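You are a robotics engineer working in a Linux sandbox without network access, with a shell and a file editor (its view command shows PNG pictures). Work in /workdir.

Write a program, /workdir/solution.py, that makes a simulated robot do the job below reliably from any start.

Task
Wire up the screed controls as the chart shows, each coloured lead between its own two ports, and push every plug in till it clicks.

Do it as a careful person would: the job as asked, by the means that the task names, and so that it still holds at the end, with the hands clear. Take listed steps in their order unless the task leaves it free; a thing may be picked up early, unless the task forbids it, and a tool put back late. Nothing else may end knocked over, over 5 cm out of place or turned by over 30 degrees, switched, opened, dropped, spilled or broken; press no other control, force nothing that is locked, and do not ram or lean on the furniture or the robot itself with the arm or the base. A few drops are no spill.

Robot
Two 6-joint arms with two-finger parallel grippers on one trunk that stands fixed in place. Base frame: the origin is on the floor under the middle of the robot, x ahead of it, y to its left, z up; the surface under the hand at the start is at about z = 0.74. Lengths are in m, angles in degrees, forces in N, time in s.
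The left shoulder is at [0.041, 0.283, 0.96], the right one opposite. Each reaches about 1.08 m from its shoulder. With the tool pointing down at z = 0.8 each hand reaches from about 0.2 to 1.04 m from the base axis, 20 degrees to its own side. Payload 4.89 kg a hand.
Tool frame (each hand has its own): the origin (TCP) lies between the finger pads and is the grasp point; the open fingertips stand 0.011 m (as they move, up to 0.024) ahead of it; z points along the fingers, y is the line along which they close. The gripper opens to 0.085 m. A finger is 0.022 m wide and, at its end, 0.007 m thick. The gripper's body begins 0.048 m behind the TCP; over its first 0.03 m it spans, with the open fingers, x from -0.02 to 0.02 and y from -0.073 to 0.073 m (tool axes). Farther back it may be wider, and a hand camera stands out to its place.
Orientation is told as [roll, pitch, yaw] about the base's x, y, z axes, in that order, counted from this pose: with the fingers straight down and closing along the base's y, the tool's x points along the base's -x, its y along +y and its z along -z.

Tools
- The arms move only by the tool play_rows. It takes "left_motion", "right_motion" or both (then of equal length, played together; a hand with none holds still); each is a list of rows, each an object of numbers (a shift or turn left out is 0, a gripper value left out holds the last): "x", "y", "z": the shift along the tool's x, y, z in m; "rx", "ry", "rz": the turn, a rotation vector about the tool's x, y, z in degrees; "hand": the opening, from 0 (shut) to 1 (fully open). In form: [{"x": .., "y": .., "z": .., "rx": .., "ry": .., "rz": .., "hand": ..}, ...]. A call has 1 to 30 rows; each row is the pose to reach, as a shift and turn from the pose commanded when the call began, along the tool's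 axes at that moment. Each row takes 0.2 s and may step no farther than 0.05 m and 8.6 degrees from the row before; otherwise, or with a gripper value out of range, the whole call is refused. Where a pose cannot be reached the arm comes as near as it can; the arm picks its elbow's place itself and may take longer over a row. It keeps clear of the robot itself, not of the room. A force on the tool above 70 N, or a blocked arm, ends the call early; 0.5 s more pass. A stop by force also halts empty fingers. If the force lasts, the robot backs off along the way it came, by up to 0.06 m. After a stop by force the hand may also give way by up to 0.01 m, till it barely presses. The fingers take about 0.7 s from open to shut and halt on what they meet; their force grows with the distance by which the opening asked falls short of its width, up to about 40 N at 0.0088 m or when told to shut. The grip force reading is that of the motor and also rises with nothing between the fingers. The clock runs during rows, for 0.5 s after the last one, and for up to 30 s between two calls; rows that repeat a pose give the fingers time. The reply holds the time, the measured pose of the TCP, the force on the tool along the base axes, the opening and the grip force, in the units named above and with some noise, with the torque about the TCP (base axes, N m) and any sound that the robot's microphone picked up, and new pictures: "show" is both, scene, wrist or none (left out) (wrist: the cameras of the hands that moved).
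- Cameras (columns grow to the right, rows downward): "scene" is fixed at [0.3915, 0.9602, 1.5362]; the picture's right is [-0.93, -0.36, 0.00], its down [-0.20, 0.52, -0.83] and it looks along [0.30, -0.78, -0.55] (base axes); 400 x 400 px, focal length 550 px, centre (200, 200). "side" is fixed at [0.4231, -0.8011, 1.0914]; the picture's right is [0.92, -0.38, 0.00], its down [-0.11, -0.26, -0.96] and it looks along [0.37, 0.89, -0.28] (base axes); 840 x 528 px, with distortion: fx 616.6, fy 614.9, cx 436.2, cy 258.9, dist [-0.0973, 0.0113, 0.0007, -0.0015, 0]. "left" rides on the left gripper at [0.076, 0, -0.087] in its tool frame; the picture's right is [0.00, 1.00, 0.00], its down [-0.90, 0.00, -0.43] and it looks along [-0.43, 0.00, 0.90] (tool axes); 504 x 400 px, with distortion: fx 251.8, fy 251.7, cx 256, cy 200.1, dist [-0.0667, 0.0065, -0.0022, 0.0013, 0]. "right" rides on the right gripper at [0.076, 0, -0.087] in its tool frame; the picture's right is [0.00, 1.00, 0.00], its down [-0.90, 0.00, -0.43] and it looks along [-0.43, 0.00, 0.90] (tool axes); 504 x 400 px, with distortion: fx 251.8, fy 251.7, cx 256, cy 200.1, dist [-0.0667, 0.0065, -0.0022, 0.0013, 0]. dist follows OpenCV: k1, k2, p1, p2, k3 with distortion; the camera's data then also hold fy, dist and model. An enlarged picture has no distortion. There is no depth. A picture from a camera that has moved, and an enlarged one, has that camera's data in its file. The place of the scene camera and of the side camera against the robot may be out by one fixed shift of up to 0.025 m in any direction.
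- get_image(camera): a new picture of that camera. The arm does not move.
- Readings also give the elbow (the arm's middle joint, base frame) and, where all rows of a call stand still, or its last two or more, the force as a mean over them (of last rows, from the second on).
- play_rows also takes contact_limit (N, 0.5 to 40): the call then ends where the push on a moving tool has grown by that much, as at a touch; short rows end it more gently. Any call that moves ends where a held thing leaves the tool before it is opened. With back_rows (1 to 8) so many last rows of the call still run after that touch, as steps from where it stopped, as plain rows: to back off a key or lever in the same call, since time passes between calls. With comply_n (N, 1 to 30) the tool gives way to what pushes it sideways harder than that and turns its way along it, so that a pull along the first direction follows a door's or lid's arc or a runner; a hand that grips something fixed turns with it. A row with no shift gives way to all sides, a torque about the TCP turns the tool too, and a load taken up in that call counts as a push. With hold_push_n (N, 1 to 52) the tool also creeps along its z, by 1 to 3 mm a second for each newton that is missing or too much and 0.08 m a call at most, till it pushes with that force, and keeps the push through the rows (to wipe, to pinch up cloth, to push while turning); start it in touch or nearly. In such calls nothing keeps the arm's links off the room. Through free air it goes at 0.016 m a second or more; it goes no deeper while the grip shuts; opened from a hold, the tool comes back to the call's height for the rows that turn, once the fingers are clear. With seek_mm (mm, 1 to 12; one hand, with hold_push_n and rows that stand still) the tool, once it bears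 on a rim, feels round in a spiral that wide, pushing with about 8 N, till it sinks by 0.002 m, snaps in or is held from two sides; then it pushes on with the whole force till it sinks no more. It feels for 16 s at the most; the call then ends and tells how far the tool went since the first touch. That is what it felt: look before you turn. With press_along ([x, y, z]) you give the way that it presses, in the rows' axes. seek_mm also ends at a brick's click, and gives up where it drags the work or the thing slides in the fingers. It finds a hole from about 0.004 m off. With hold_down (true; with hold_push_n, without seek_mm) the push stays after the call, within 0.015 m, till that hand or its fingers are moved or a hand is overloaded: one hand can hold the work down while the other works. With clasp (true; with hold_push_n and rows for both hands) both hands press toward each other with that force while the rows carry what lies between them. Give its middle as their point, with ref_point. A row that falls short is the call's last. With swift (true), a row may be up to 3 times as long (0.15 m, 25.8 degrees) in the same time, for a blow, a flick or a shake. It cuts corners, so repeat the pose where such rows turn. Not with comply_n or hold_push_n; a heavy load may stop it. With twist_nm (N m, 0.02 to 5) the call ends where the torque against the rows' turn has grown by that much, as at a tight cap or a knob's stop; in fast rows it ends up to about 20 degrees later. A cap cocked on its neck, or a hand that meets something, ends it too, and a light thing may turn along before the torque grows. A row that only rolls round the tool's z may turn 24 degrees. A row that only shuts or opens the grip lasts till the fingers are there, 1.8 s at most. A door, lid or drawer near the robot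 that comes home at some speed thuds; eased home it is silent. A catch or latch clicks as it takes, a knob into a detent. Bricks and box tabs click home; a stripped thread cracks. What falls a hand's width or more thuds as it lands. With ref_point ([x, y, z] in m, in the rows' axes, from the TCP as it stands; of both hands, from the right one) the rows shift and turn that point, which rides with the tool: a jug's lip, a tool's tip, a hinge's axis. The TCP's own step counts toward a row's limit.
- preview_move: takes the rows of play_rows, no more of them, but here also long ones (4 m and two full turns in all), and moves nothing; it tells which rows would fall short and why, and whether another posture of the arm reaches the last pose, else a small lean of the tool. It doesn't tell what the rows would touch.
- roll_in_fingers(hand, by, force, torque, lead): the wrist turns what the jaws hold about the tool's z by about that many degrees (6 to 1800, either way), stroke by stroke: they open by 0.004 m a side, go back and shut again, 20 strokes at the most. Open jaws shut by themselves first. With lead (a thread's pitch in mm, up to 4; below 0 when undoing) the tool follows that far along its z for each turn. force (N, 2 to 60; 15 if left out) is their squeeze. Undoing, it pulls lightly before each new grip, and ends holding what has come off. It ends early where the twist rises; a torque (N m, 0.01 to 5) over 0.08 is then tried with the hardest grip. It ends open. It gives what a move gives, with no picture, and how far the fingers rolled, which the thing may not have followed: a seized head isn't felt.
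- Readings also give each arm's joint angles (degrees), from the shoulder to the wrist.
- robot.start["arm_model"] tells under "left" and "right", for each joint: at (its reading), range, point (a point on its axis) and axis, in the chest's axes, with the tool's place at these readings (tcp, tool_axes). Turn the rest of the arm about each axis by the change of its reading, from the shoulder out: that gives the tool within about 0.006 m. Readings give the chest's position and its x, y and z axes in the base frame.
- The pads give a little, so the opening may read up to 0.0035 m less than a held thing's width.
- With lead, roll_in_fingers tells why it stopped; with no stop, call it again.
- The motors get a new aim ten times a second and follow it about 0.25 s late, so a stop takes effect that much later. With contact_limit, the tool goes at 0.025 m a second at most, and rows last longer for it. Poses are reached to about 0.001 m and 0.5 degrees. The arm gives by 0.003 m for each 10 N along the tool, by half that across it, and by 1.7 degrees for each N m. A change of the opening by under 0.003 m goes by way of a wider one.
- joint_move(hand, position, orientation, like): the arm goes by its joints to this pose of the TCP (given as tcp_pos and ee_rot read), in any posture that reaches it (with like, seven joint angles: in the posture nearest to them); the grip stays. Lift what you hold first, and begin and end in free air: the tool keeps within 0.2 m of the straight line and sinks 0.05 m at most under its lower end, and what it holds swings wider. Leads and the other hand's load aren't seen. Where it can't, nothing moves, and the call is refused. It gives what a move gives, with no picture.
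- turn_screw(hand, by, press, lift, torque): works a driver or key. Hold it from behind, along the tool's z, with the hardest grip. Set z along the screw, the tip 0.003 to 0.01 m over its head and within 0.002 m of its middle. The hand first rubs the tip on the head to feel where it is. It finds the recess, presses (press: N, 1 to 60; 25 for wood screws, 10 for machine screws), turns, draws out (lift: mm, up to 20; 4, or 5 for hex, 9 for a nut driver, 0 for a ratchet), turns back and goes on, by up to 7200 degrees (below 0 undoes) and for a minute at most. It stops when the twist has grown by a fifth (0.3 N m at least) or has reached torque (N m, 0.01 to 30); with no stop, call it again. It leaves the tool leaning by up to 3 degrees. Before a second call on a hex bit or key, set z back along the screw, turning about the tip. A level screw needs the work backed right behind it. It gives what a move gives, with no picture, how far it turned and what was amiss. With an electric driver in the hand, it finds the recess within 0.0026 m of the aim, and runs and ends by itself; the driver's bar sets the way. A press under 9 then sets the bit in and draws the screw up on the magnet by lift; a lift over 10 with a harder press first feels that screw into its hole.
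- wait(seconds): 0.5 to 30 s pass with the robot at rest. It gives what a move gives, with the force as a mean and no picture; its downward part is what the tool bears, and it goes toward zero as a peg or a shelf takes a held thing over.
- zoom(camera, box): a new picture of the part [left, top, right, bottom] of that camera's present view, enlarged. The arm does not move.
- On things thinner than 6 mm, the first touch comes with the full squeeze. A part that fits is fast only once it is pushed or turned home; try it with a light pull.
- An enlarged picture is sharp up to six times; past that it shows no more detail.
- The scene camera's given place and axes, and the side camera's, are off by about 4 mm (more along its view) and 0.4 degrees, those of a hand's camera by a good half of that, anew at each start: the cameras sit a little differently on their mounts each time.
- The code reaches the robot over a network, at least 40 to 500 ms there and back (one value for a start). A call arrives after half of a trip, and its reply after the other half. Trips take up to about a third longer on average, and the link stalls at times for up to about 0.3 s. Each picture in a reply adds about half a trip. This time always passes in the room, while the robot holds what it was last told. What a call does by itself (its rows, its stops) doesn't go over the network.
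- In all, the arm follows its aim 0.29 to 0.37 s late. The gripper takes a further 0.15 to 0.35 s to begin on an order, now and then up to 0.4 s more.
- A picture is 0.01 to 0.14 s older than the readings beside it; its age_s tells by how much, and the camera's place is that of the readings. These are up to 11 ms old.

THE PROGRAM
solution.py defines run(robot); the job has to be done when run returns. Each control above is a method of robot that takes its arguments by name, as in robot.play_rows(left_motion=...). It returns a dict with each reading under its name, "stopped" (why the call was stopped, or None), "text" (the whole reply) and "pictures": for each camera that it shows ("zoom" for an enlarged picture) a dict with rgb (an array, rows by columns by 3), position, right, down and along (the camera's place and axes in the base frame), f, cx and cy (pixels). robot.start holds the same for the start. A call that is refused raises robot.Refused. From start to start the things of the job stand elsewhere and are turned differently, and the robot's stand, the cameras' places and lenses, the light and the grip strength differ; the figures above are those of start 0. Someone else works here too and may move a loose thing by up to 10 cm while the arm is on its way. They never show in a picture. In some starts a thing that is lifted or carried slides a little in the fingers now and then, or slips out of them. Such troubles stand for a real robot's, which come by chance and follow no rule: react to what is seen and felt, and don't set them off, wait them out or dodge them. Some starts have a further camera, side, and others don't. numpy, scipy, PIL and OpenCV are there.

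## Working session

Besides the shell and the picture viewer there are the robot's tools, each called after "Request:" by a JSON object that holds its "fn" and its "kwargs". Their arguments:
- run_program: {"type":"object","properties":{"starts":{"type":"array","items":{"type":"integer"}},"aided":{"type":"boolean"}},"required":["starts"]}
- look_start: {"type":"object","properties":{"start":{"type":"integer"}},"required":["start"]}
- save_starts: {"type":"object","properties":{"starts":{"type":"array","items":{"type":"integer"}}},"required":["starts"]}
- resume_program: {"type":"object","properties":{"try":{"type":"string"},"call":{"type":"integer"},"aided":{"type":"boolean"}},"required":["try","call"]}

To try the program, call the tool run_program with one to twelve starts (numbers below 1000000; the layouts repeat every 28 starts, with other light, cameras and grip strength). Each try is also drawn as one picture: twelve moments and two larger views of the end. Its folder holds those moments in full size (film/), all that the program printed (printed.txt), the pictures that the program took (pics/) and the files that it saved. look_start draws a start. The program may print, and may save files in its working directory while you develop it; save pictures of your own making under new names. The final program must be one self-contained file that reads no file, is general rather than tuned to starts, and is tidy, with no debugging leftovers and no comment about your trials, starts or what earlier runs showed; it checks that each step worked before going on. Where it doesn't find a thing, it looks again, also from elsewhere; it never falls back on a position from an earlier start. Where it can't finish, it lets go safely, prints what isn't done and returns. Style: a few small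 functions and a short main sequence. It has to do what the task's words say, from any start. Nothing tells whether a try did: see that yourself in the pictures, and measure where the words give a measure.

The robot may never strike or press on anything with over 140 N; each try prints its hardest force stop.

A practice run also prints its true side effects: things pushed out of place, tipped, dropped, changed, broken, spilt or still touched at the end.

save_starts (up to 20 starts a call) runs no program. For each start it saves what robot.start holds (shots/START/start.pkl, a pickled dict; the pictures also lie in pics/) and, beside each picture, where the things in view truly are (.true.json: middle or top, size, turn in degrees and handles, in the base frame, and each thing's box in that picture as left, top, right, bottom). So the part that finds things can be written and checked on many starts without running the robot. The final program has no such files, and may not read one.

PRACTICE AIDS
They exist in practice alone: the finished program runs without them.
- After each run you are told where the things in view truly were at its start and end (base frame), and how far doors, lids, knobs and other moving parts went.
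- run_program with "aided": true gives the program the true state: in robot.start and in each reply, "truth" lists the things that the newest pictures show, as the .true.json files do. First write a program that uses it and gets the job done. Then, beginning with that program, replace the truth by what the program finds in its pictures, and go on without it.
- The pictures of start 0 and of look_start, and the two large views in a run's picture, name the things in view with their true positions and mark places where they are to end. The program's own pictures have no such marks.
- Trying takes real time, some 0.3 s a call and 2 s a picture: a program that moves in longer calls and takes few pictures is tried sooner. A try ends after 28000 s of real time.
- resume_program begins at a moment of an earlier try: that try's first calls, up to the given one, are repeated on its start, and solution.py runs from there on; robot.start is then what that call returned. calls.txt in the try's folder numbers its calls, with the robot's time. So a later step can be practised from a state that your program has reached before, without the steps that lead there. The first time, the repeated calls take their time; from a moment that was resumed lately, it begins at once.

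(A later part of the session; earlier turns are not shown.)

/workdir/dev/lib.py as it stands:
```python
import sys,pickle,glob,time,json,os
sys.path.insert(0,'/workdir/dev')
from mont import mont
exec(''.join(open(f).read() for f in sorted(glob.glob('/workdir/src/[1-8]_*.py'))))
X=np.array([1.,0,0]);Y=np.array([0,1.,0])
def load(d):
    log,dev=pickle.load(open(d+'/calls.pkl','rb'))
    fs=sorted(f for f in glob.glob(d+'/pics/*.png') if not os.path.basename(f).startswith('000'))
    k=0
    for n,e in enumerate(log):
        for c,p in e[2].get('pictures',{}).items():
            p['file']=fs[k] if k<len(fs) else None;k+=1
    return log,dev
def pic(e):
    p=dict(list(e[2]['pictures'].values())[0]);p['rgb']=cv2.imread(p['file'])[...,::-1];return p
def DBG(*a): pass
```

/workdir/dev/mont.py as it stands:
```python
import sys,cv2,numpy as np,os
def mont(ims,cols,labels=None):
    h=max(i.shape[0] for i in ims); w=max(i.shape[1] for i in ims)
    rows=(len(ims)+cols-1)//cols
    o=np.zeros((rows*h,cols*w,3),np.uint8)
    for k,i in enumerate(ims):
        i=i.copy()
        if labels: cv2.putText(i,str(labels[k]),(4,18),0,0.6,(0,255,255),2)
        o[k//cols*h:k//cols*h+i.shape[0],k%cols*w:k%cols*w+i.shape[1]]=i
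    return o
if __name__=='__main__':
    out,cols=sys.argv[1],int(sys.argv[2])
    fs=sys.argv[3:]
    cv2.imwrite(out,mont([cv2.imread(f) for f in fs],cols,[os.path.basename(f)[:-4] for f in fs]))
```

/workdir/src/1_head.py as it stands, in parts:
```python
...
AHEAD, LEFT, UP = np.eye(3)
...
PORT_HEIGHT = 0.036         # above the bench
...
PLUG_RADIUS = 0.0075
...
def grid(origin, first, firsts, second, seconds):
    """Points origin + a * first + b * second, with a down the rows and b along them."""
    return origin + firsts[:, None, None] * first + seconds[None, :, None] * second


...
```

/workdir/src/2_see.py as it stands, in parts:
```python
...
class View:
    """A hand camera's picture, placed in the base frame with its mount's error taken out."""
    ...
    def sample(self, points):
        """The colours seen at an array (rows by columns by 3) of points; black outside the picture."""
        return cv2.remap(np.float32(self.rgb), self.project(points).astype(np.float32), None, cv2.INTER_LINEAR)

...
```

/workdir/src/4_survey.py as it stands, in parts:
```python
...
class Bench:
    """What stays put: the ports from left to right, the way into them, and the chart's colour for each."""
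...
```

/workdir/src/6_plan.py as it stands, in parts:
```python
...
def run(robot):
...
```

Request:
{"fn": "run_program", "kwargs": {"starts": [0,1,3,5,6,7,8,12,15,17], "aided": true}}

```text
start 0: the program ran to its end; ended at 742 s after 350 calls; force stops 0; side effects: none; picture: runs/012_start0/film.png
truly, at the start (base frame, m): red lead middle [0.668, -0.222, 0.743]; red plug middle [0.733, -0.122, 0.747], turned -52.0 degrees; red plug middle [0.78, -0.182, 0.747], turned -52.0 degrees; yellow lead middle [0.708, 0.3, 0.743]; yellow plug middle [0.821, 0.336, 0.747], turned -91.0 degrees; yellow plug middle [0.82, 0.26, 0.747], turned -91.0 degrees; blue lead middle [0.709, -0.071, 0.743]; blue plug middle [0.818, -0.024, 0.747], turned -84.0 degrees; blue plug middle [0.826, -0.099, 0.747], turned -84.0 degrees; green lead middle [0.721, 0.12, 0.743]; green plug middle [0.805, 0.205, 0.747], turned -63.0 degrees; green plug middle [0.839, 0.137, 0.747], turned -63.0 degrees; purple lead middle [0.719, -0.371, 0.743]; purple plug middle [0.817, -0.303, 0.747], turned -74.0 degrees; purple plug middle [0.838, -0.376, 0.747], turned -74.0 degrees
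truly, at the end (base frame, m): red lead middle [0.768, 0.028, 0.758]; red plug middle [0.875, 0.11, 0.776], turned -90.0 degrees; red plug middle [0.875, -0.055, 0.776], turned -90.0 degrees; yellow lead middle [0.775, 0.111, 0.76]; yellow plug middle [0.875, 0.22, 0.776], turned -90.0 degrees; yellow plug middle [0.875, 0.001, 0.776], turned -90.0 degrees; blue lead middle [0.764, -0.148, 0.761]; blue plug middle [0.875, -0.111, 0.776], turned -90.0 degrees; blue plug middle [0.875, -0.2, 0.776], turned -90.0 degrees; green lead middle [0.773, 0.322, 0.771]; green plug middle [0.875, 0.28, 0.776], turned 90.0 degrees; green plug middle [0.875, 0.375, 0.776], turned -90.0 degrees; purple lead middle [0.764, -0.312, 0.759]; purple plug middle [0.875, -0.26, 0.776], turned -90.0 degrees; purple plug middle [0.875, -0.36, 0.776], turned -90.0 degrees
seated 10

start 1: the program ran to its end; ended at 675 s after 302 calls; force stops 0; side effects: none; picture: runs/012_start1/film.png
truly, at the start (base frame, m): red lead middle [0.728, 0.07, 0.743]; red plug middle [0.844, 0.097, 0.747], turned -96.0 degrees; red plug middle [0.836, 0.021, 0.747], turned -95.0 degrees; yellow lead middle [0.619, 0.38, 0.743]; yellow plug middle [0.714, 0.453, 0.747], turned -71.0 degrees; yellow plug middle [0.738, 0.382, 0.747], turned -71.0 degrees; blue lead middle [0.647, 0.072, 0.744]; blue plug middle [0.754, 0.123, 0.747], turned -85.0 degrees; blue plug middle [0.764, 0.05, 0.748], turned -83.0 degrees; green lead middle [0.658, 0.19, 0.743]; green plug middle [0.738, 0.28, 0.747], turned -60.0 degrees; green plug middle [0.775, 0.214, 0.747], turned -60.0 degrees; purple lead middle [0.611, -0.134, 0.743]; purple plug middle [0.73, -0.136, 0.747], turned -110.0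 degrees; purple plug middle [0.704, -0.207, 0.747], turned -110.0 degrees
truly, at the end (base frame, m): red lead middle [0.768, 0.128, 0.758]; red plug middle [0.875, 0.21, 0.776], turned -90.0 degrees; red plug middle [0.875, 0.045, 0.776], turned -90.0 degrees; yellow lead middle [0.775, 0.211, 0.76]; yellow plug middle [0.875, 0.32, 0.776], turned -90.0 degrees; yellow plug middle [0.875, 0.101, 0.776], turned -90.0 degrees; blue lead middle [0.764, -0.057, 0.759]; blue plug middle [0.875, -0.011, 0.776], turned -90.0 degrees; blue plug middle [0.875, -0.1, 0.776], turned -90.0 degrees; green lead middle [0.764, 0.428, 0.759]; green plug middle [0.875, 0.475, 0.776], turned -90.0 degrees; green plug middle [0.875, 0.38, 0.776], turned -90.0 degrees; purple lead middle [0.764, -0.209, 0.759]; purple plug middle [0.875, -0.16, 0.776], turned -90.0 degrees; purple plug middle [0.875, -0.26, 0.776], turned -90.0 degrees
seated 10

start 3: the program ran to its end; ended at 803 s after 458 calls; force stops 1, the hardest at 114 N; side effects: sc red lead is still touched; picture: runs/012_start3/film.png
truly, at the start (base frame, m): red lead middle [0.626, -0.082, 0.743]; red plug middle [0.724, -0.015, 0.747], turned -74.0 degrees; red plug middle [0.745, -0.088, 0.747], turned -74.0 degrees; yellow lead middle [0.681, 0.369, 0.743]; yellow plug middle [0.795, 0.333, 0.747], turned -126.0 degrees; yellow plug middle [0.749, 0.272, 0.747], turned -126.0 degrees; blue lead middle [0.691, -0.019, 0.744]; blue plug middle [0.794, 0.042, 0.747], turned -78.0 degrees; blue plug middle [0.81, -0.033, 0.747], turned -78.0 degrees; green lead middle [0.641, 0.086, 0.743]; green plug middle [0.723, 0.172, 0.747], turned -63.0 degrees; green plug middle [0.758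, 0.105, 0.747], turned -63.0 degrees; purple lead middle [0.714, -0.243, 0.743]; purple plug middle [0.823, -0.193, 0.747], turned -84.0 degrees; purple plug middle [0.83, -0.269, 0.747], turned -84.0 degrees
truly, at the end (base frame, m): red lead middle [0.738, -0.018, 0.788]; red plug middle [0.696, -0.182, 0.748], turned 140.0 degrees; red plug middle [0.729, 0.047, 0.844], turned -90.0 degrees; yellow lead middle [0.681, 0.369, 0.743]; yellow plug middle [0.795, 0.333, 0.747], turned -126.0 degrees; yellow plug middle [0.749, 0.272, 0.747], turned -126.0 degrees; blue lead middle [0.766, -0.143, 0.756]; blue plug middle [0.874, -0.11, 0.776], turned -90.0 degrees; blue plug middle [0.875, -0.2, 0.776], turned -90.0 degrees; green lead middle [0.572, 0.171, 0.74]; green plug middle [0.699, 0.172, 0.748], turned -98.0 degrees; green plug middle [0.664, 0.131, 0.747], turned -89.0 degrees; purple lead middle [0.764, -0.309, 0.759]; purple plug middle [0.875, -0.26, 0.776], turned -90.0 degrees; purple plug middle [0.875, -0.36, 0.776], turned -90.0 degrees; hook-up chart middle [1.14, -0.023, 0.878], turned -91.0 degrees
seated 0

start 5: the program ran to its end; ended at 862 s after 463 calls; force stops 0; side effects: sc blue lead a on the floor; sc blue lead b on the floor; picture: runs/012_start5/film.png
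truly, at the start (base frame, m): red lead middle [0.727, -0.135, 0.743]; red plug middle [0.841, -0.1, 0.747], turned -92.0 degrees; red plug middle [0.839, -0.176, 0.747], turned -92.0 degrees; yellow lead middle [0.706, 0.185, 0.744]; yellow plug middle [0.818, 0.227, 0.747], turned -89.0 degrees; yellow plug middle [0.82, 0.151, 0.747], turned -88.0 degrees; blue lead middle [0.677, 0.048, 0.743]; blue plug middle [0.796, 0.047, 0.747], turned -109.0 degrees; blue plug middle [0.771, -0.025, 0.747], turned -109.0 degrees; green lead middle [0.72, 0.159, 0.743]; green plug middle [0.836, 0.192, 0.747], turned -92.0 degrees; green plug middle [0.831, 0.117, 0.747], turned -93.0 degrees; purple lead middle [0.611, -0.266, 0.743]; purple plug middle [0.73, -0.26, 0.747], turned -106.0 degrees; purple plug middle [0.709, -0.332, 0.747], turned -106.0 degrees
truly, at the end (base frame, m): red lead middle [0.727, -0.135, 0.743]; red plug middle [0.841, -0.1, 0.747], turned -92.0 degrees; red plug middle [0.839, -0.176, 0.747], turned -92.0 degrees; yellow lead middle [0.706, 0.185, 0.744]; yellow plug middle [0.818, 0.227, 0.748], turned -89.0 degrees; yellow plug middle [0.82, 0.15, 0.748], turned -88.0 degrees; blue lead middle [0.457, 0.151, 0.017]; blue plug middle [0.351, 0.141, 0.008], turned 87.0 degrees; blue plug middle [0.554, 0.082, 0.008], turned -97.0 degrees; green lead middle [0.721, 0.16, 0.743]; green plug middle [0.836, 0.192, 0.748], turned -92.0 degrees; green plug middle [0.831, 0.117, 0.748], turned -95.0 degrees; purple lead middle [0.764, -0.312, 0.759]; purple plug middle [0.875, -0.26, 0.776], turned -90.0 degrees; purple plug middle [0.875, -0.36, 0.776], turned -90.0 degrees
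seated 2

start 6: the program ran to its end; ended at 862 s after 525 calls; force stops 0; side effects: none; picture: runs/012_start6/film.png
truly, at the start (base frame, m): red lead middle [0.713, -0.186, 0.743]; red plug middle [0.827, -0.153, 0.747], turned -92.0 degrees; red plug middle [0.824, -0.228, 0.747], turned -92.0 degrees; yellow lead middle [0.685, 0.321, 0.743]; yellow plug middle [0.799, 0.355, 0.747], turned -92.0 degrees; yellow plug middle [0.797, 0.279, 0.747], turned -92.0 degrees; blue lead middle [0.693, 0.035, 0.743]; blue plug middle [0.812, 0.027, 0.747], turned -113.0 degrees; blue plug middle [0.783, -0.043, 0.747], turned -113.0 degrees; green lead middle [0.576, 0.074, 0.741]; green plug middle [0.694, 0.089, 0.747], turned -101.0 degrees; green plug middle [0.68, 0.015, 0.748], turned -101.0 degrees; purple lead middle [0.657, -0.356, 0.743]; purple plug middle [0.745, -0.276, 0.747], turned -67.0 degrees; purple plug middle [0.775, -0.346, 0.747], turned -67.0 degrees
truly, at the end (base frame, m): red lead middle [0.713, -0.186, 0.743]; red plug middle [0.827, -0.153, 0.747], turned -92.0 degrees; red plug middle [0.824, -0.228, 0.747], turned -92.0 degrees; yellow lead middle [0.558, 0.292, 0.685]; yellow plug middle [0.588, 0.36, 0.754], turned -43.0 degrees; yellow plug middle [0.6, 0.181, 0.749], turned 26.0 degrees; blue lead middle [0.554, -0.06, 0.736]; blue plug middle [0.662, -0.032, 0.747], turned -92.0 degrees; blue plug middle [0.669, -0.107, 0.748], turned -106.0 degrees; green lead middle [0.764, 0.329, 0.759]; green plug middle [0.875, 0.375, 0.776], turned -90.0 degrees; green plug middle [0.875, 0.28, 0.776], turned -90.0 degrees; purple lead middle [0.764, -0.312, 0.759]; purple plug middle [0.875, -0.26,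 0.776], turned -90.0 degrees; purple plug middle [0.875, -0.36, 0.776], turned -90.0 degrees
seated 4

start 7: the program ran to its end; ended at 727 s after 342 calls; force stops 0; side effects: none; picture: runs/012_start7/film.png
truly, at the start (base frame, m): red lead middle [0.653, -0.096, 0.745]; red plug middle [0.74, -0.014, 0.748], turned -64.0 degrees; red plug middle [0.772, -0.084, 0.747], turned -66.0 degrees; yellow lead middle [0.673, 0.348, 0.743]; yellow plug middle [0.793, 0.351, 0.747], turned -108.0 degrees; yellow plug middle [0.77, 0.278, 0.747], turned -108.0 degrees; blue lead middle [0.725, -0.04, 0.743]; blue plug middle [0.815, 0.038, 0.747], turned -68.0 degrees; blue plug middle [0.844, -0.033, 0.747], turned -68.0 degrees; green lead middle [0.65, 0.202, 0.743]; green plug middle [0.769, 0.21, 0.747], turned -105.0 degrees; green plug middle [0.749, 0.137, 0.747], turned -105.0 degrees; purple lead middle [0.728, -0.325, 0.743]; purple plug middle [0.807, -0.235, 0.747], turned -60.0 degrees; purple plug middle [0.845, -0.3, 0.747], turned -60.0 degrees
truly, at the end (base frame, m): red lead middle [0.768, 0.027, 0.758]; red plug middle [0.875, 0.11, 0.776], turned -90.0 degrees; red plug middle [0.875, -0.055, 0.776], turned -90.0 degrees; yellow lead middle [0.775, 0.11, 0.76]; yellow plug middle [0.875, 0.22, 0.776], turned -90.0 degrees; yellow plug middle [0.875, 0.001, 0.776], turned -90.0 degrees; blue lead middle [0.764, -0.157, 0.759]; blue plug middle [0.875, -0.111, 0.776], turned -90.0 degrees; blue plug middle [0.875, -0.2, 0.776], turned -90.0 degrees; green lead middle [0.764, 0.329, 0.759]; green plug middle [0.875, 0.375, 0.776], turned -90.0 degrees; green plug middle [0.875, 0.28, 0.776], turned -90.0 degrees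; purple lead middle [0.764, -0.311, 0.759]; purple plug middle [0.875, -0.26, 0.776], turned -90.0 degrees; purple plug middle [0.875, -0.36, 0.776], turned -90.0 degrees
seated 10

start 8: the program ran to its end; ended at 689 s after 359 calls; force stops 0; side effects: none; picture: runs/012_start8/film.png
truly, at the start (base frame, m): red lead middle [0.701, -0.019, 0.743]; red plug middle [0.819, 0.004, 0.747], turned -98.0 degrees; red plug middle [0.806, -0.071, 0.747], turned -96.0 degrees; yellow lead middle [0.629, 0.366, 0.743]; yellow plug middle [0.715, 0.449, 0.747], turned -65.0 degrees; yellow plug middle [0.747, 0.38, 0.747], turned -65.0 degrees; blue lead middle [0.641, 0.007, 0.745]; blue plug middle [0.767, 0.036, 0.747], turned -90.0 degrees; blue plug middle [0.739, -0.046, 0.747], turned -93.0 degrees; green lead middle [0.719, 0.101, 0.743]; green plug middle [0.813, 0.175, 0.747], turned -69.0 degrees; green plug middle [0.839, 0.104, 0.747], turned -70.0 degrees; purple lead middle [0.64, -0.112, 0.743]; purple plug middle [0.757, -0.138, 0.747], turned -121.0 degrees; purple plug middle [0.718, -0.203, 0.747], turned -121.0 degrees
truly, at the end (base frame, m): red lead middle [0.768, 0.128, 0.759]; red plug middle [0.875, 0.21, 0.776], turned -90.0 degrees; red plug middle [0.875, 0.045, 0.776], turned -90.0 degrees; yellow lead middle [0.775, 0.211, 0.758]; yellow plug middle [0.875, 0.32, 0.776], turned -90.0 degrees; yellow plug middle [0.875, 0.101, 0.776], turned -91.0 degrees; blue lead middle [0.764, -0.053, 0.759]; blue plug middle [0.875, -0.011, 0.776], turned -90.0 degrees; blue plug middle [0.875, -0.1, 0.776], turned -90.0 degrees; green lead middle [0.764, 0.428, 0.759]; green plug middle [0.875, 0.475, 0.776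], turned -90.0 degrees; green plug middle [0.875, 0.38, 0.776], turned -90.0 degrees; purple lead middle [0.764, -0.209, 0.759]; purple plug middle [0.875, -0.16, 0.776], turned -90.0 degrees; purple plug middle [0.875, -0.26, 0.776], turned -90.0 degrees
seated 10

start 12: the program ran to its end; ended at 765 s after 350 calls; force stops 0; side effects: none; picture: runs/012_start12/film.png
truly, at the start (base frame, m): red lead middle [0.659, -0.148, 0.743]; red plug middle [0.768, -0.161, 0.747], turned -115.0 degrees; red plug middle [0.767, -0.188, 0.747], turned -96.0 degrees; yellow lead middle [0.709, 0.34, 0.743]; yellow plug middle [0.82, 0.386, 0.747], turned -86.0 degrees; yellow plug middle [0.825, 0.31, 0.747], turned -86.0 degrees; blue lead middle [0.71, -0.048, 0.743]; blue plug middle [0.81, 0.015, 0.747], turned -79.0 degrees; blue plug middle [0.829, -0.058, 0.747], turned -76.0 degrees; green lead middle [0.713, 0.215, 0.743]; green plug middle [0.831, 0.232, 0.747], turned -100.0 degrees; green plug middle [0.818, 0.158, 0.747], turned -100.0 degrees; purple lead middle [0.627, -0.302, 0.743]; purple plug middle [0.734, -0.25, 0.747], turned -83.0 degrees; purple plug middle [0.743, -0.325, 0.747], turned -83.0 degrees
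truly, at the end (base frame, m): red lead middle [0.768, 0.029, 0.758]; red plug middle [0.875, 0.11, 0.776], turned -90.0 degrees; red plug middle [0.875, -0.055, 0.776], turned -90.0 degrees; yellow lead middle [0.775, 0.11, 0.759]; yellow plug middle [0.875, 0.22, 0.776], turned -90.0 degrees; yellow plug middle [0.875, 0.001, 0.776], turned -90.0 degrees; blue lead middle [0.764, -0.158, 0.759]; blue plug middle [0.875, -0.111, 0.776], turned -90.0 degrees; blue plug middle [0.875, -0.2, 0.776], turned -90.0 degrees; green lead middle [0.764, 0.328, 0.759]; green plug middle [0.875, 0.375, 0.776], turned -90.0 degrees; green plug middle [0.875, 0.28, 0.776], turned -90.0 degrees; purple lead middle [0.764, -0.312, 0.759]; purple plug middle [0.875, -0.26, 0.776], turned -90.0 degrees; purple plug middle [0.875, -0.36, 0.776], turned -90.0 degrees
seated 10

start 15: the program ran to its end; ended at 656 s after 440 calls; force stops 0; side effects: sc yellow lead a on the floor; sc yellow lead b on the floor; picture: runs/012_start15/film.png
truly, at the start (base frame, m): red lead middle [0.697, -0.292, 0.743]; red plug middle [0.791, -0.218, 0.747], turned -69.0 degrees; red plug middle [0.815, -0.288, 0.747], turned -70.0 degrees; yellow lead middle [0.682, 0.267, 0.743]; yellow plug middle [0.799, 0.241, 0.747], turned -121.0 degrees; yellow plug middle [0.759, 0.176, 0.747], turned -121.0 degrees; blue lead middle [0.718, -0.071, 0.743]; blue plug middle [0.84, -0.076, 0.747], turned -116.0 degrees; blue plug middle [0.807, -0.144, 0.747], turned -116.0 degrees; green lead middle [0.634, 0.017, 0.743]; green plug middle [0.748, 0.052, 0.747], turned -92.0 degrees; green plug middle [0.746, -0.023, 0.747], turned -92.0 degrees; purple lead middle [0.703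, -0.415, 0.746]; purple plug middle [0.807, -0.366, 0.747], turned 123.0 degrees; purple plug middle [0.8, -0.445, 0.748], turned 63.0 degrees
truly, at the end (base frame, m): red lead middle [0.697, -0.292, 0.743]; red plug middle [0.791, -0.218, 0.747], turned -69.0 degrees; red plug middle [0.815, -0.288, 0.747], turned -70.0 degrees; yellow lead middle [0.473, 0.049, 0.011]; yellow plug middle [0.532, -0.058, 0.008], turned -174.0 degrees; yellow plug middle [0.482, -0.019, 0.015], turned -95.0 degrees; blue lead middle [0.556, -0.184, 0.736]; blue plug middle [0.662, -0.142, 0.748], turned -91.0 degrees; blue plug middle [0.672, -0.216, 0.748], turned -103.0 degrees; green lead middle [0.764, 0.229, 0.759]; green plug middle [0.875, 0.275, 0.776], turned -90.0 degrees; green plug middle [0.875, 0.18, 0.776], turned -90.0 degrees; purple lead middle [0.774, -0.411, 0.768]; purple plug middle [0.874, -0.36, 0.777], turned 91.0 degrees; purple plug middle [0.875, -0.46, 0.776], turned 90.0 degrees
seated 4

start 17: the program ran to its end; ended at 580 s after 303 calls; force stops 0; side effects: none; picture: runs/012_start17/film.png
truly, at the start (base frame, m): red lead middle [0.701, -0.209, 0.743]; red plug middle [0.792, -0.131, 0.747], turned -68.0 degrees; red plug middle [0.82, -0.202, 0.747], turned -68.0 degrees; yellow lead middle [0.694, 0.347, 0.743]; yellow plug middle [0.814, 0.348, 0.747], turned -108.0 degrees; yellow plug middle [0.79, 0.275, 0.747], turned -108.0 degrees; blue lead middle [0.682, 0.001, 0.744]; blue plug middle [0.8, 0.017, 0.747], turned -98.0 degrees; blue plug middle [0.787, -0.058, 0.747], turned -103.0 degrees; green lead middle [0.685, 0.093, 0.745]; green plug middle [0.756, 0.188, 0.747], turned -53.0 degrees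; green plug middle [0.799, 0.128, 0.747], turned -58.0 degrees; purple lead middle [0.579, -0.2, 0.741]; purple plug middle [0.689, -0.155, 0.747], turned -87.0 degrees; purple plug middle [0.694, -0.231, 0.748], turned -86.0 degrees
truly, at the end (base frame, m): red lead middle [0.593, -0.253, 0.749]; red plug middle [0.655, -0.172, 0.748], turned -58.0 degrees; red plug middle [0.649, -0.253, 0.754], turned 93.0 degrees; yellow lead middle [0.694, 0.347, 0.743]; yellow plug middle [0.814, 0.348, 0.747], turned -108.0 degrees; yellow plug middle [0.79, 0.275, 0.747], turned -108.0 degrees; blue lead middle [0.682, 0.001, 0.744]; blue plug middle [0.8, 0.017, 0.747], turned -98.0 degrees; blue plug middle [0.787, -0.058, 0.747], turned -103.0 degrees; green lead middle [0.685, 0.093, 0.745]; green plug middle [0.756, 0.188, 0.747], turned -53.0 degrees; green plug middle [0.799, 0.128, 0.747], turned -58.0 degrees; purple lead middle [0.764, -0.308, 0.758]; purple plug middle [0.875, -0.26, 0.776], turned -90.0 degrees; purple plug middle [0.875, -0.36, 0.776], turned -90.0 degrees
seated 2
```

```bash
cd /workdir && cat > dev/sum.py <<'E'
import sys,glob,re
for a in sys.argv[1:]:
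  for d in sorted(glob.glob(f'/workdir/runs/{a}*'),key=lambda d:int(d.split('start')[1])):
    try: L=open(d+'/events.txt').read().splitlines()
    except: print(d,'no events'); continue
    out=[]
    for l in L:
        w=l.split()
        if w[2]=='step': out.append(w[3][0].upper() if 'SEAT' in l else w[3][0])
        elif w[2]=='setback': out.append(f"[{w[0]}:{' '.join(w[3:])[-34:]}]")
        elif w[2] in('seek','harder','draw'): out.append(f"<{w[0]}:{w[2]}>")
    print(d.split('/')[-1],''.join(out))
E
python3 dev/sum.py 012
```

```text
012_start0 bbgRRBBPPgYYGG
012_start1 PPBBgRRgYYGG
012_start3 PPbb[90:m for the fingers at the blue plug]b<97:draw>b[115:m for the fingers at the blue plug]b<122:draw>BB[162:m for the fingers at the blue plug]B<169:draw>[176:e blue cable is not in the fingers]B[183:m for the fingers at the blue plug]B<190:draw>B[206:m for the fingers at the blue plug]B<213:draw>B[229:m for the fingers at the blue plug]B<236:draw>B[262:lead was caught or lost on the way]B[282:plug cannot be brought to its port]B[298:her lead lies across the blue plug]B<322:harder>gR[355: red plug is not where it was seen]R[375:the red plug is not in the fingers][386:the purple lead is not in sight][395:the purple lead is not in sight][404:the purple lead is not in sight][413:the purple lead is not in sight][422:the purple lead is not in sight][431:the purple lead is not in sight][440:the purple lead is not in sight][449:the purple lead is not in sight][458:the purple lead is not in sight]
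012_start5 PPbbbbbbbbbbbb<297:draw>[319:the blue lead is not in sight][328:the blue lead is not in sight][337:the blue lead is not in sight][346:the blue lead is not in sight][355:the blue lead is not in sight][364:the blue lead is not in sight][373:the blue lead is not in sight][382:the blue lead is not in sight][391:the blue lead is not in sight][400:the blue lead is not in sight][409:the blue lead is not in sight][418:the blue lead is not in sight][427:the blue lead is not in sight][436:the blue lead is not in sight][445:the blue lead is not in sight][454:the blue lead is not in sight][463:the blue lead is not in sight]
012_start6 PPyyyGG[181:green plug has slid in the fingers]G<209:seek>bb[273:the yellow lead cannot be gripped][285:the yellow lead cannot be gripped][297:the yellow lead cannot be gripped][309:the yellow lead cannot be gripped][321:the yellow lead cannot be gripped][333:the yellow lead cannot be gripped][345:the yellow lead cannot be gripped][357:the yellow lead cannot be gripped][369:the yellow lead cannot be gripped][381:the yellow lead cannot be gripped][393:the yellow lead cannot be gripped][405:the yellow lead cannot be gripped][417:the yellow lead cannot be gripped][429:the yellow lead cannot be gripped][441:the yellow lead cannot be gripped][453:the yellow lead cannot be gripped][465:the yellow lead cannot be gripped][477:the yellow lead cannot be gripped][489:the yellow lead cannot be gripped][501:the yellow lead cannot be gripped][513:the yellow lead cannot be gripped][525:the yellow lead cannot be gripped]
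012_start7 PPggrrBBRRYYGG
012_start8 PPbbyyGGYY[227: yellow plug is not in the fingers]YRRBB
012_start12 PPbbRRBBggYYGG
012_start15 bbyPPyyGG<229:draw>[251:the yellow lead is not in sight][260:the yellow lead is not in sight][269:the yellow lead is not in sight][278:the yellow lead is not in sight][287:the yellow lead is not in sight][296:the yellow lead is not in sight][305:the yellow lead is not in sight][314:the yellow lead is not in sight][323:the yellow lead is not in sight][332:the yellow lead is not in sight][341:the yellow lead is not in sight][350:the yellow lead is not in sight][359:the yellow lead is not in sight][368:the yellow lead is not in sight][377:the yellow lead is not in sight][386:the yellow lead is not in sight][395:the yellow lead is not in sight][404:the yellow lead is not in sight][413:the yellow lead is not in sight][422:the yellow lead is not in sight][431:the yellow lead is not in sight][440:the yellow lead is not in sight]
012_start17 prrrrPPrrrrr[246:the red lead cannot be moved][249:the red lead cannot be moved][252:the red lead cannot be moved][255:the red lead cannot be moved][258:the red lead cannot be moved][261:the red lead cannot be moved][264:the red lead cannot be moved][267:the red lead cannot be moved][270:the red lead cannot be moved][273:the red lead cannot be moved][276:the red lead cannot be moved][279:the red lead cannot be moved][282:the red lead cannot be moved][285:the red lead cannot be moved][288:the red lead cannot be moved][291:the red lead cannot be moved][294:the red lead cannot be moved][297:the red lead cannot be moved][300:the red lead cannot be moved][303:the red lead cannot be moved]
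```

```bash
cd /workdir && cat > dev/maps.py <<'E'
# top-down mosaics of overlooks:  maps.py out run[:indices][@y0,y1] ...
from lib import *
def overlooks(d):
    log,dev=load(d)
    ports,wiring,mount,wood=dev['bench']
    out=[];cur={}
    for n,e in enumerate(log):
        if e[0]=='get_image' and 'overlook' in e[3]:
            h=e[1]['camera'];cur[h]=(e,h)
            if len(cur)==2: out.append((n+1,cur));cur={}
    class L:
        def __len__(s): return len(out)
        def __getitem__(s,k): return out[k][0],{h:View(pic(e),mount[h],wood[h]) for h,(e,_) in out[k][1].items()}
    return Bench(ports,wiring),L()
def mosaic(bench,views,step=0.0018,ys=(0.55,-0.5)):
    o=bench.ports.mean(0)+(PLUG_RADIUS-PORT_HEIGHT)*UP
    pts=grid(o,-AHEAD,np.arange(-0.02,0.35,step),-LEFT,np.arange(-ys[0],-ys[1],step))
    div=np.mean([v.position[1] for v in views.values()])
    im=np.where((pts[...,1]>div)[...,None],views['left'].sample(pts),views['right'].sample(pts))
    return np.uint8(im[...,::-1]).copy()
if __name__=='__main__':
    ims=[];lab=[]
    for a in sys.argv[2:]:
        a,_,ys=a.partition('@'); ys=[float(v) for v in ys.split(',')] if ys else (0.55,-0.5)
        d,_,idx=a.partition(':')
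        b,ov=overlooks('/workdir/runs/'+d)
        if '-' in idx[1:] and ',' not in idx: lo,hi=idx.split('-'); idx=','.join(map(str,range(int(lo),min(int(hi)+1,len(ov)))))
        for k in ([int(i) for i in idx.split(',')] if idx else range(len(ov))):
            n,v=ov[k]; ims.append(mosaic(b,v,ys=ys));lab.append(f"{d.split('start')[1]}#{k} c{n}")
    cv2.imwrite(sys.argv[1],mont(ims,max(1,1760//max(i.shape[1] for i in ims)),lab))
E
python3 dev/maps.py /tmp/m.png 012_start5:2-14@0.3,-0.22 012_start6:2-10@0.55,0.03 012_start15:2,3,5,6,7,8,9@0.5,-0.02
```

```text
(no output)
```

View /tmp/m.png

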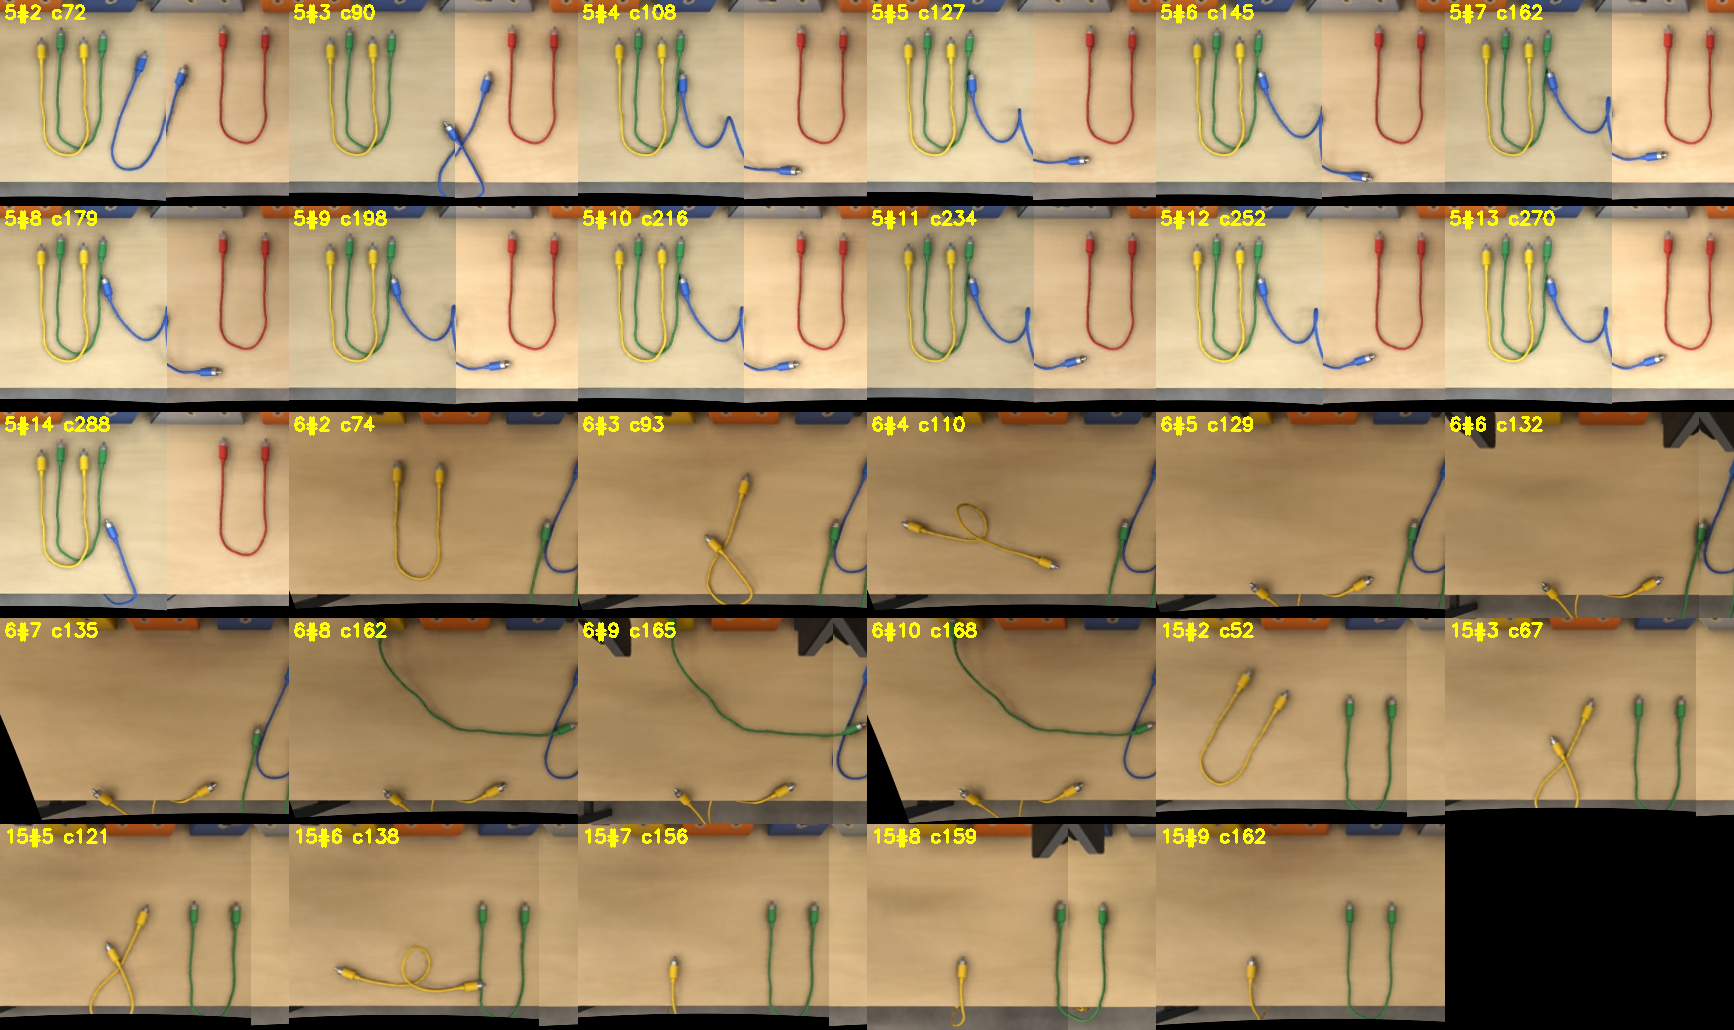

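```bash
cd /workdir && python3 dev/maps.py /tmp/m.png 012_start3:2-19@0.25,-0.27; sed -n '/^32[0-9] /,/^38[0-9] /p' runs/012_start3/events.txt | cut -c1-160; python3 - <<'E'
import sys; sys.path.insert(0,'/workdir/dev')
from lib import *
log,dev=load('/workdir/runs/012_start3')
for n in range(366,382):
    e=log[n];r=e[2]
    if e[0]=='play_rows': print(n+1,e[3][1:4],r['left_tcp_pos'],r['left_width'],r['left_force'],r['right_tcp_pos'],r['right_width'],r['right_force'],(r['stopped'] or '')[:90])
E
grep -B3 -A2 "setback" runs/012_start8/events.txt | cut -c1-150;  grep -B3 -A7 "slid in" runs/012_start6/events.txt | cut -c1-150
```

```text
321 t632.2 push missing 3.6 [] F [2.8, 1.0, -3.4] rot [0.2, 0.1, 0.1] : the force on the tool changed by as much as
322 t634.5 harder missing -1.0 ['snap'] F [-1.6, -0.2, -0.4] rot [0.1, 1.2, 0.0]  the force on the tool changed by as much as 
325 t638.2 ease right -0.4215 0.0
330 t644.2 step green [758.5,104.4] yaw 26 sc 0.89 -> [661.,131.] | 6+6789 park b>r r>b r>p
332 t647.5 grasp [-3.,0.,30.,1.5] cost 0.00 sc 0.97 err [2.7,-0.6,0.7] yaw 1 tilt 90
339 t657.5 hold l lean 0 w 0.0148 slide -3.3 true [-2.7,0.1,0.3] tilt 90
349 t682.6 step red [693.6,-248.7] yaw -50 sc 0.70 -> [875.,-55.] | 6+6789 SEAT r>p
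355 t694.4 setback the red plug is not where it was seen
359 t703.5 step red [755.,-176.1] yaw 78 sc 0.77 -> [875.,-55.] | 6+6789 SEAT b>r r>p
365 t712.9 grasp [-3.,0.,30.,5.] cost 0.45 sc 0.64 err [21.2,-27.8,-0.3] yaw 85 tilt 90
375 t725.5 hold r lean 0 w 0.0046 slide -4.3 true [-40.2,-0.9,0.4] tilt 88
375 t725.5 setback the red plug is not in the fingers
386 t737.3 setback the purple lead is not in sight
367 ['move', 'settle', 'come_down'] [0.6209, 0.4406, 1.0366] 0.0504 [0.3, 0.4, 0.4] [0.7581, -0.1691, 0.8187] 0.0302 [0.2, -0.2, -0.2] 
368 ['move', 'settle', 'come_down'] [0.6209, 0.4406, 1.0366] 0.0504 [0.4, 0.5, -0.8] [0.7581, -0.1682, 0.8185] 0.0302 [-0.1, 0.3, 0.2] 
369 ['move', 'settle', 'come_down'] [0.6209, 0.4406, 1.0366] 0.0504 [0.1, 0.0, 1.0] [0.7581, -0.1674, 0.8184] 0.0302 [-0.4, 0.0, 0.2] 
370 ['move', 'come_down', 'take'] [0.6209, 0.4406, 1.0366] 0.0504 [0.7, 0.2, 0.9] [0.7574, -0.1685, 0.7687] 0.0302 [0.1, 0.0, 0.6] 
371 ['move', 'settle', 'come_down'] [0.6209, 0.4406, 1.0366] 0.0504 [-0.6, 0.3, 0.6] [0.7574, -0.1685, 0.7688] 0.0302 [0.5, 0.3, -0.1] 
372 ['move', 'settle', 'come_down'] [0.6209, 0.4406, 1.0366] 0.0504 [-0.6, -0.1, 0.3] [0.7575, -0.1675, 0.7688] 0.0302 [0.1, 0.3, -0.3] 
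373 ['move', 'settle', 'come_down'] [0.6209, 0.4406, 1.0366] 0.0504 [-0.7, 0.3, 0.3] [0.7573, -0.1664, 0.7689] 0.0302 [0.4, -0.8, 0.9] 
374 ['grip', 'take', 'move_plug'] [0.6209, 0.4406, 1.0366] 0.0504 [0.1, -0.7, -0.5] [0.7573, -0.1667, 0.7689] 0.0046 [-0.4, -0.3, -0.4] 
376 ['grip', 'let_go', 'wire_up'] [0.6209, 0.4406, 1.0366] 0.0504 [0.7, -0.1, 0.5] [0.7573, -0.1667, 0.7689] 0.0255 [1.0, -0.5, 0.3] 
377 ['move', 'let_go', 'wire_up'] [0.6209, 0.4406, 1.0366] 0.0504 [-0.4, 0.3, 0.1] [0.7574, -0.166, 0.8272] 0.0255 [0.8, -0.4, -0.2] 
378 ['move', 'overlook', 'wire_up'] [0.6391, 0.4044, 1.0381] 0.0851 [0.7, -0.2, -0.4] [0.7574, -0.1652, 0.8281] 0.085 [-0.2, 0.1, 0.2] 
381 ['move', 'overlook', 'wire_up'] [0.6262, 0.4338, 1.0281] 0.0851 [0.0, 0.1, -0.2] [0.7626, -0.1744, 0.8249] 0.085 [-0.3, -0.5, -0.2] 
217 t421.2 step yellow [680.1,417.] yaw 78 sc 0.89 -> [875.,320.] | 5+01489 SEAT 
219 t425.3 grasp [-3.,0.,30.,5.] cost 0.49 sc 0.98 err [1.3,-0.1,-0.9] yaw 0 tilt 90
227 t436.2 hold l lean 0 w 0.0002 slide None true [-54.3,-19.9,0.9] tilt 90
227 t436.2 setback the yellow plug is not in the fingers
232 t444.2 step yellow [687.7,360.3] yaw 96 sc 0.89 -> [875.,320.] | 5+01489 SEAT 
234 t448.6 grasp [-3.,0.,30.,1.5] cost 0.00 sc 0.98 err [1.2,0.7,-0.9] yaw 2 tilt 90
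170 t334.4 grasp [-3.,0.,30.,5.] cost 0.49 sc 0.98 err [1.1,-0.1,-0.1] yaw 0 tilt 90
176 t344.1 hold l lean 0 w 0.0141 slide -17.3 true [-15.4,0.3,-0.9] tilt 89
179 t363.5 hold l lean 0 w 0.0141 slide 0.7 true [2.2,0.4,-0.4] tilt 89
181 t371.1 setback the green plug has slid in the fingers
192 t385.7 step green [807.3,272.6] yaw -22 sc 0.83 -> [874.,280.] | 6+089 SEAT 
194 t389.8 grasp [-3.,0.,30.,1.5] cost 0.00 sc 0.96 err [1.6,-0.1,-0.1] yaw -1 tilt 90
202 t402.0 hold l lean 0 w 0.0151 slide -2.5 true [-0.7,-0.2,-1.] tilt 90
205 t415.1 hold l lean 0 w 0.0151 slide -0.3 true [1.5,0.2,-1.1] tilt 90
208 t420.8 push missing 10.0 [] F [-4.0, 1.3, 1.3] rot [0.1, 0.2, 0.1]  the force on the tool changed by as much as 
209 t424.8 seek missing 0.3 ['snap'] F [-2.0, 0.2, 0.0] rot [0.4, 2.7, 0.2] it sank and bears again, or is held from two 
212 t428.9 ease left 0.2509 0.0001
```

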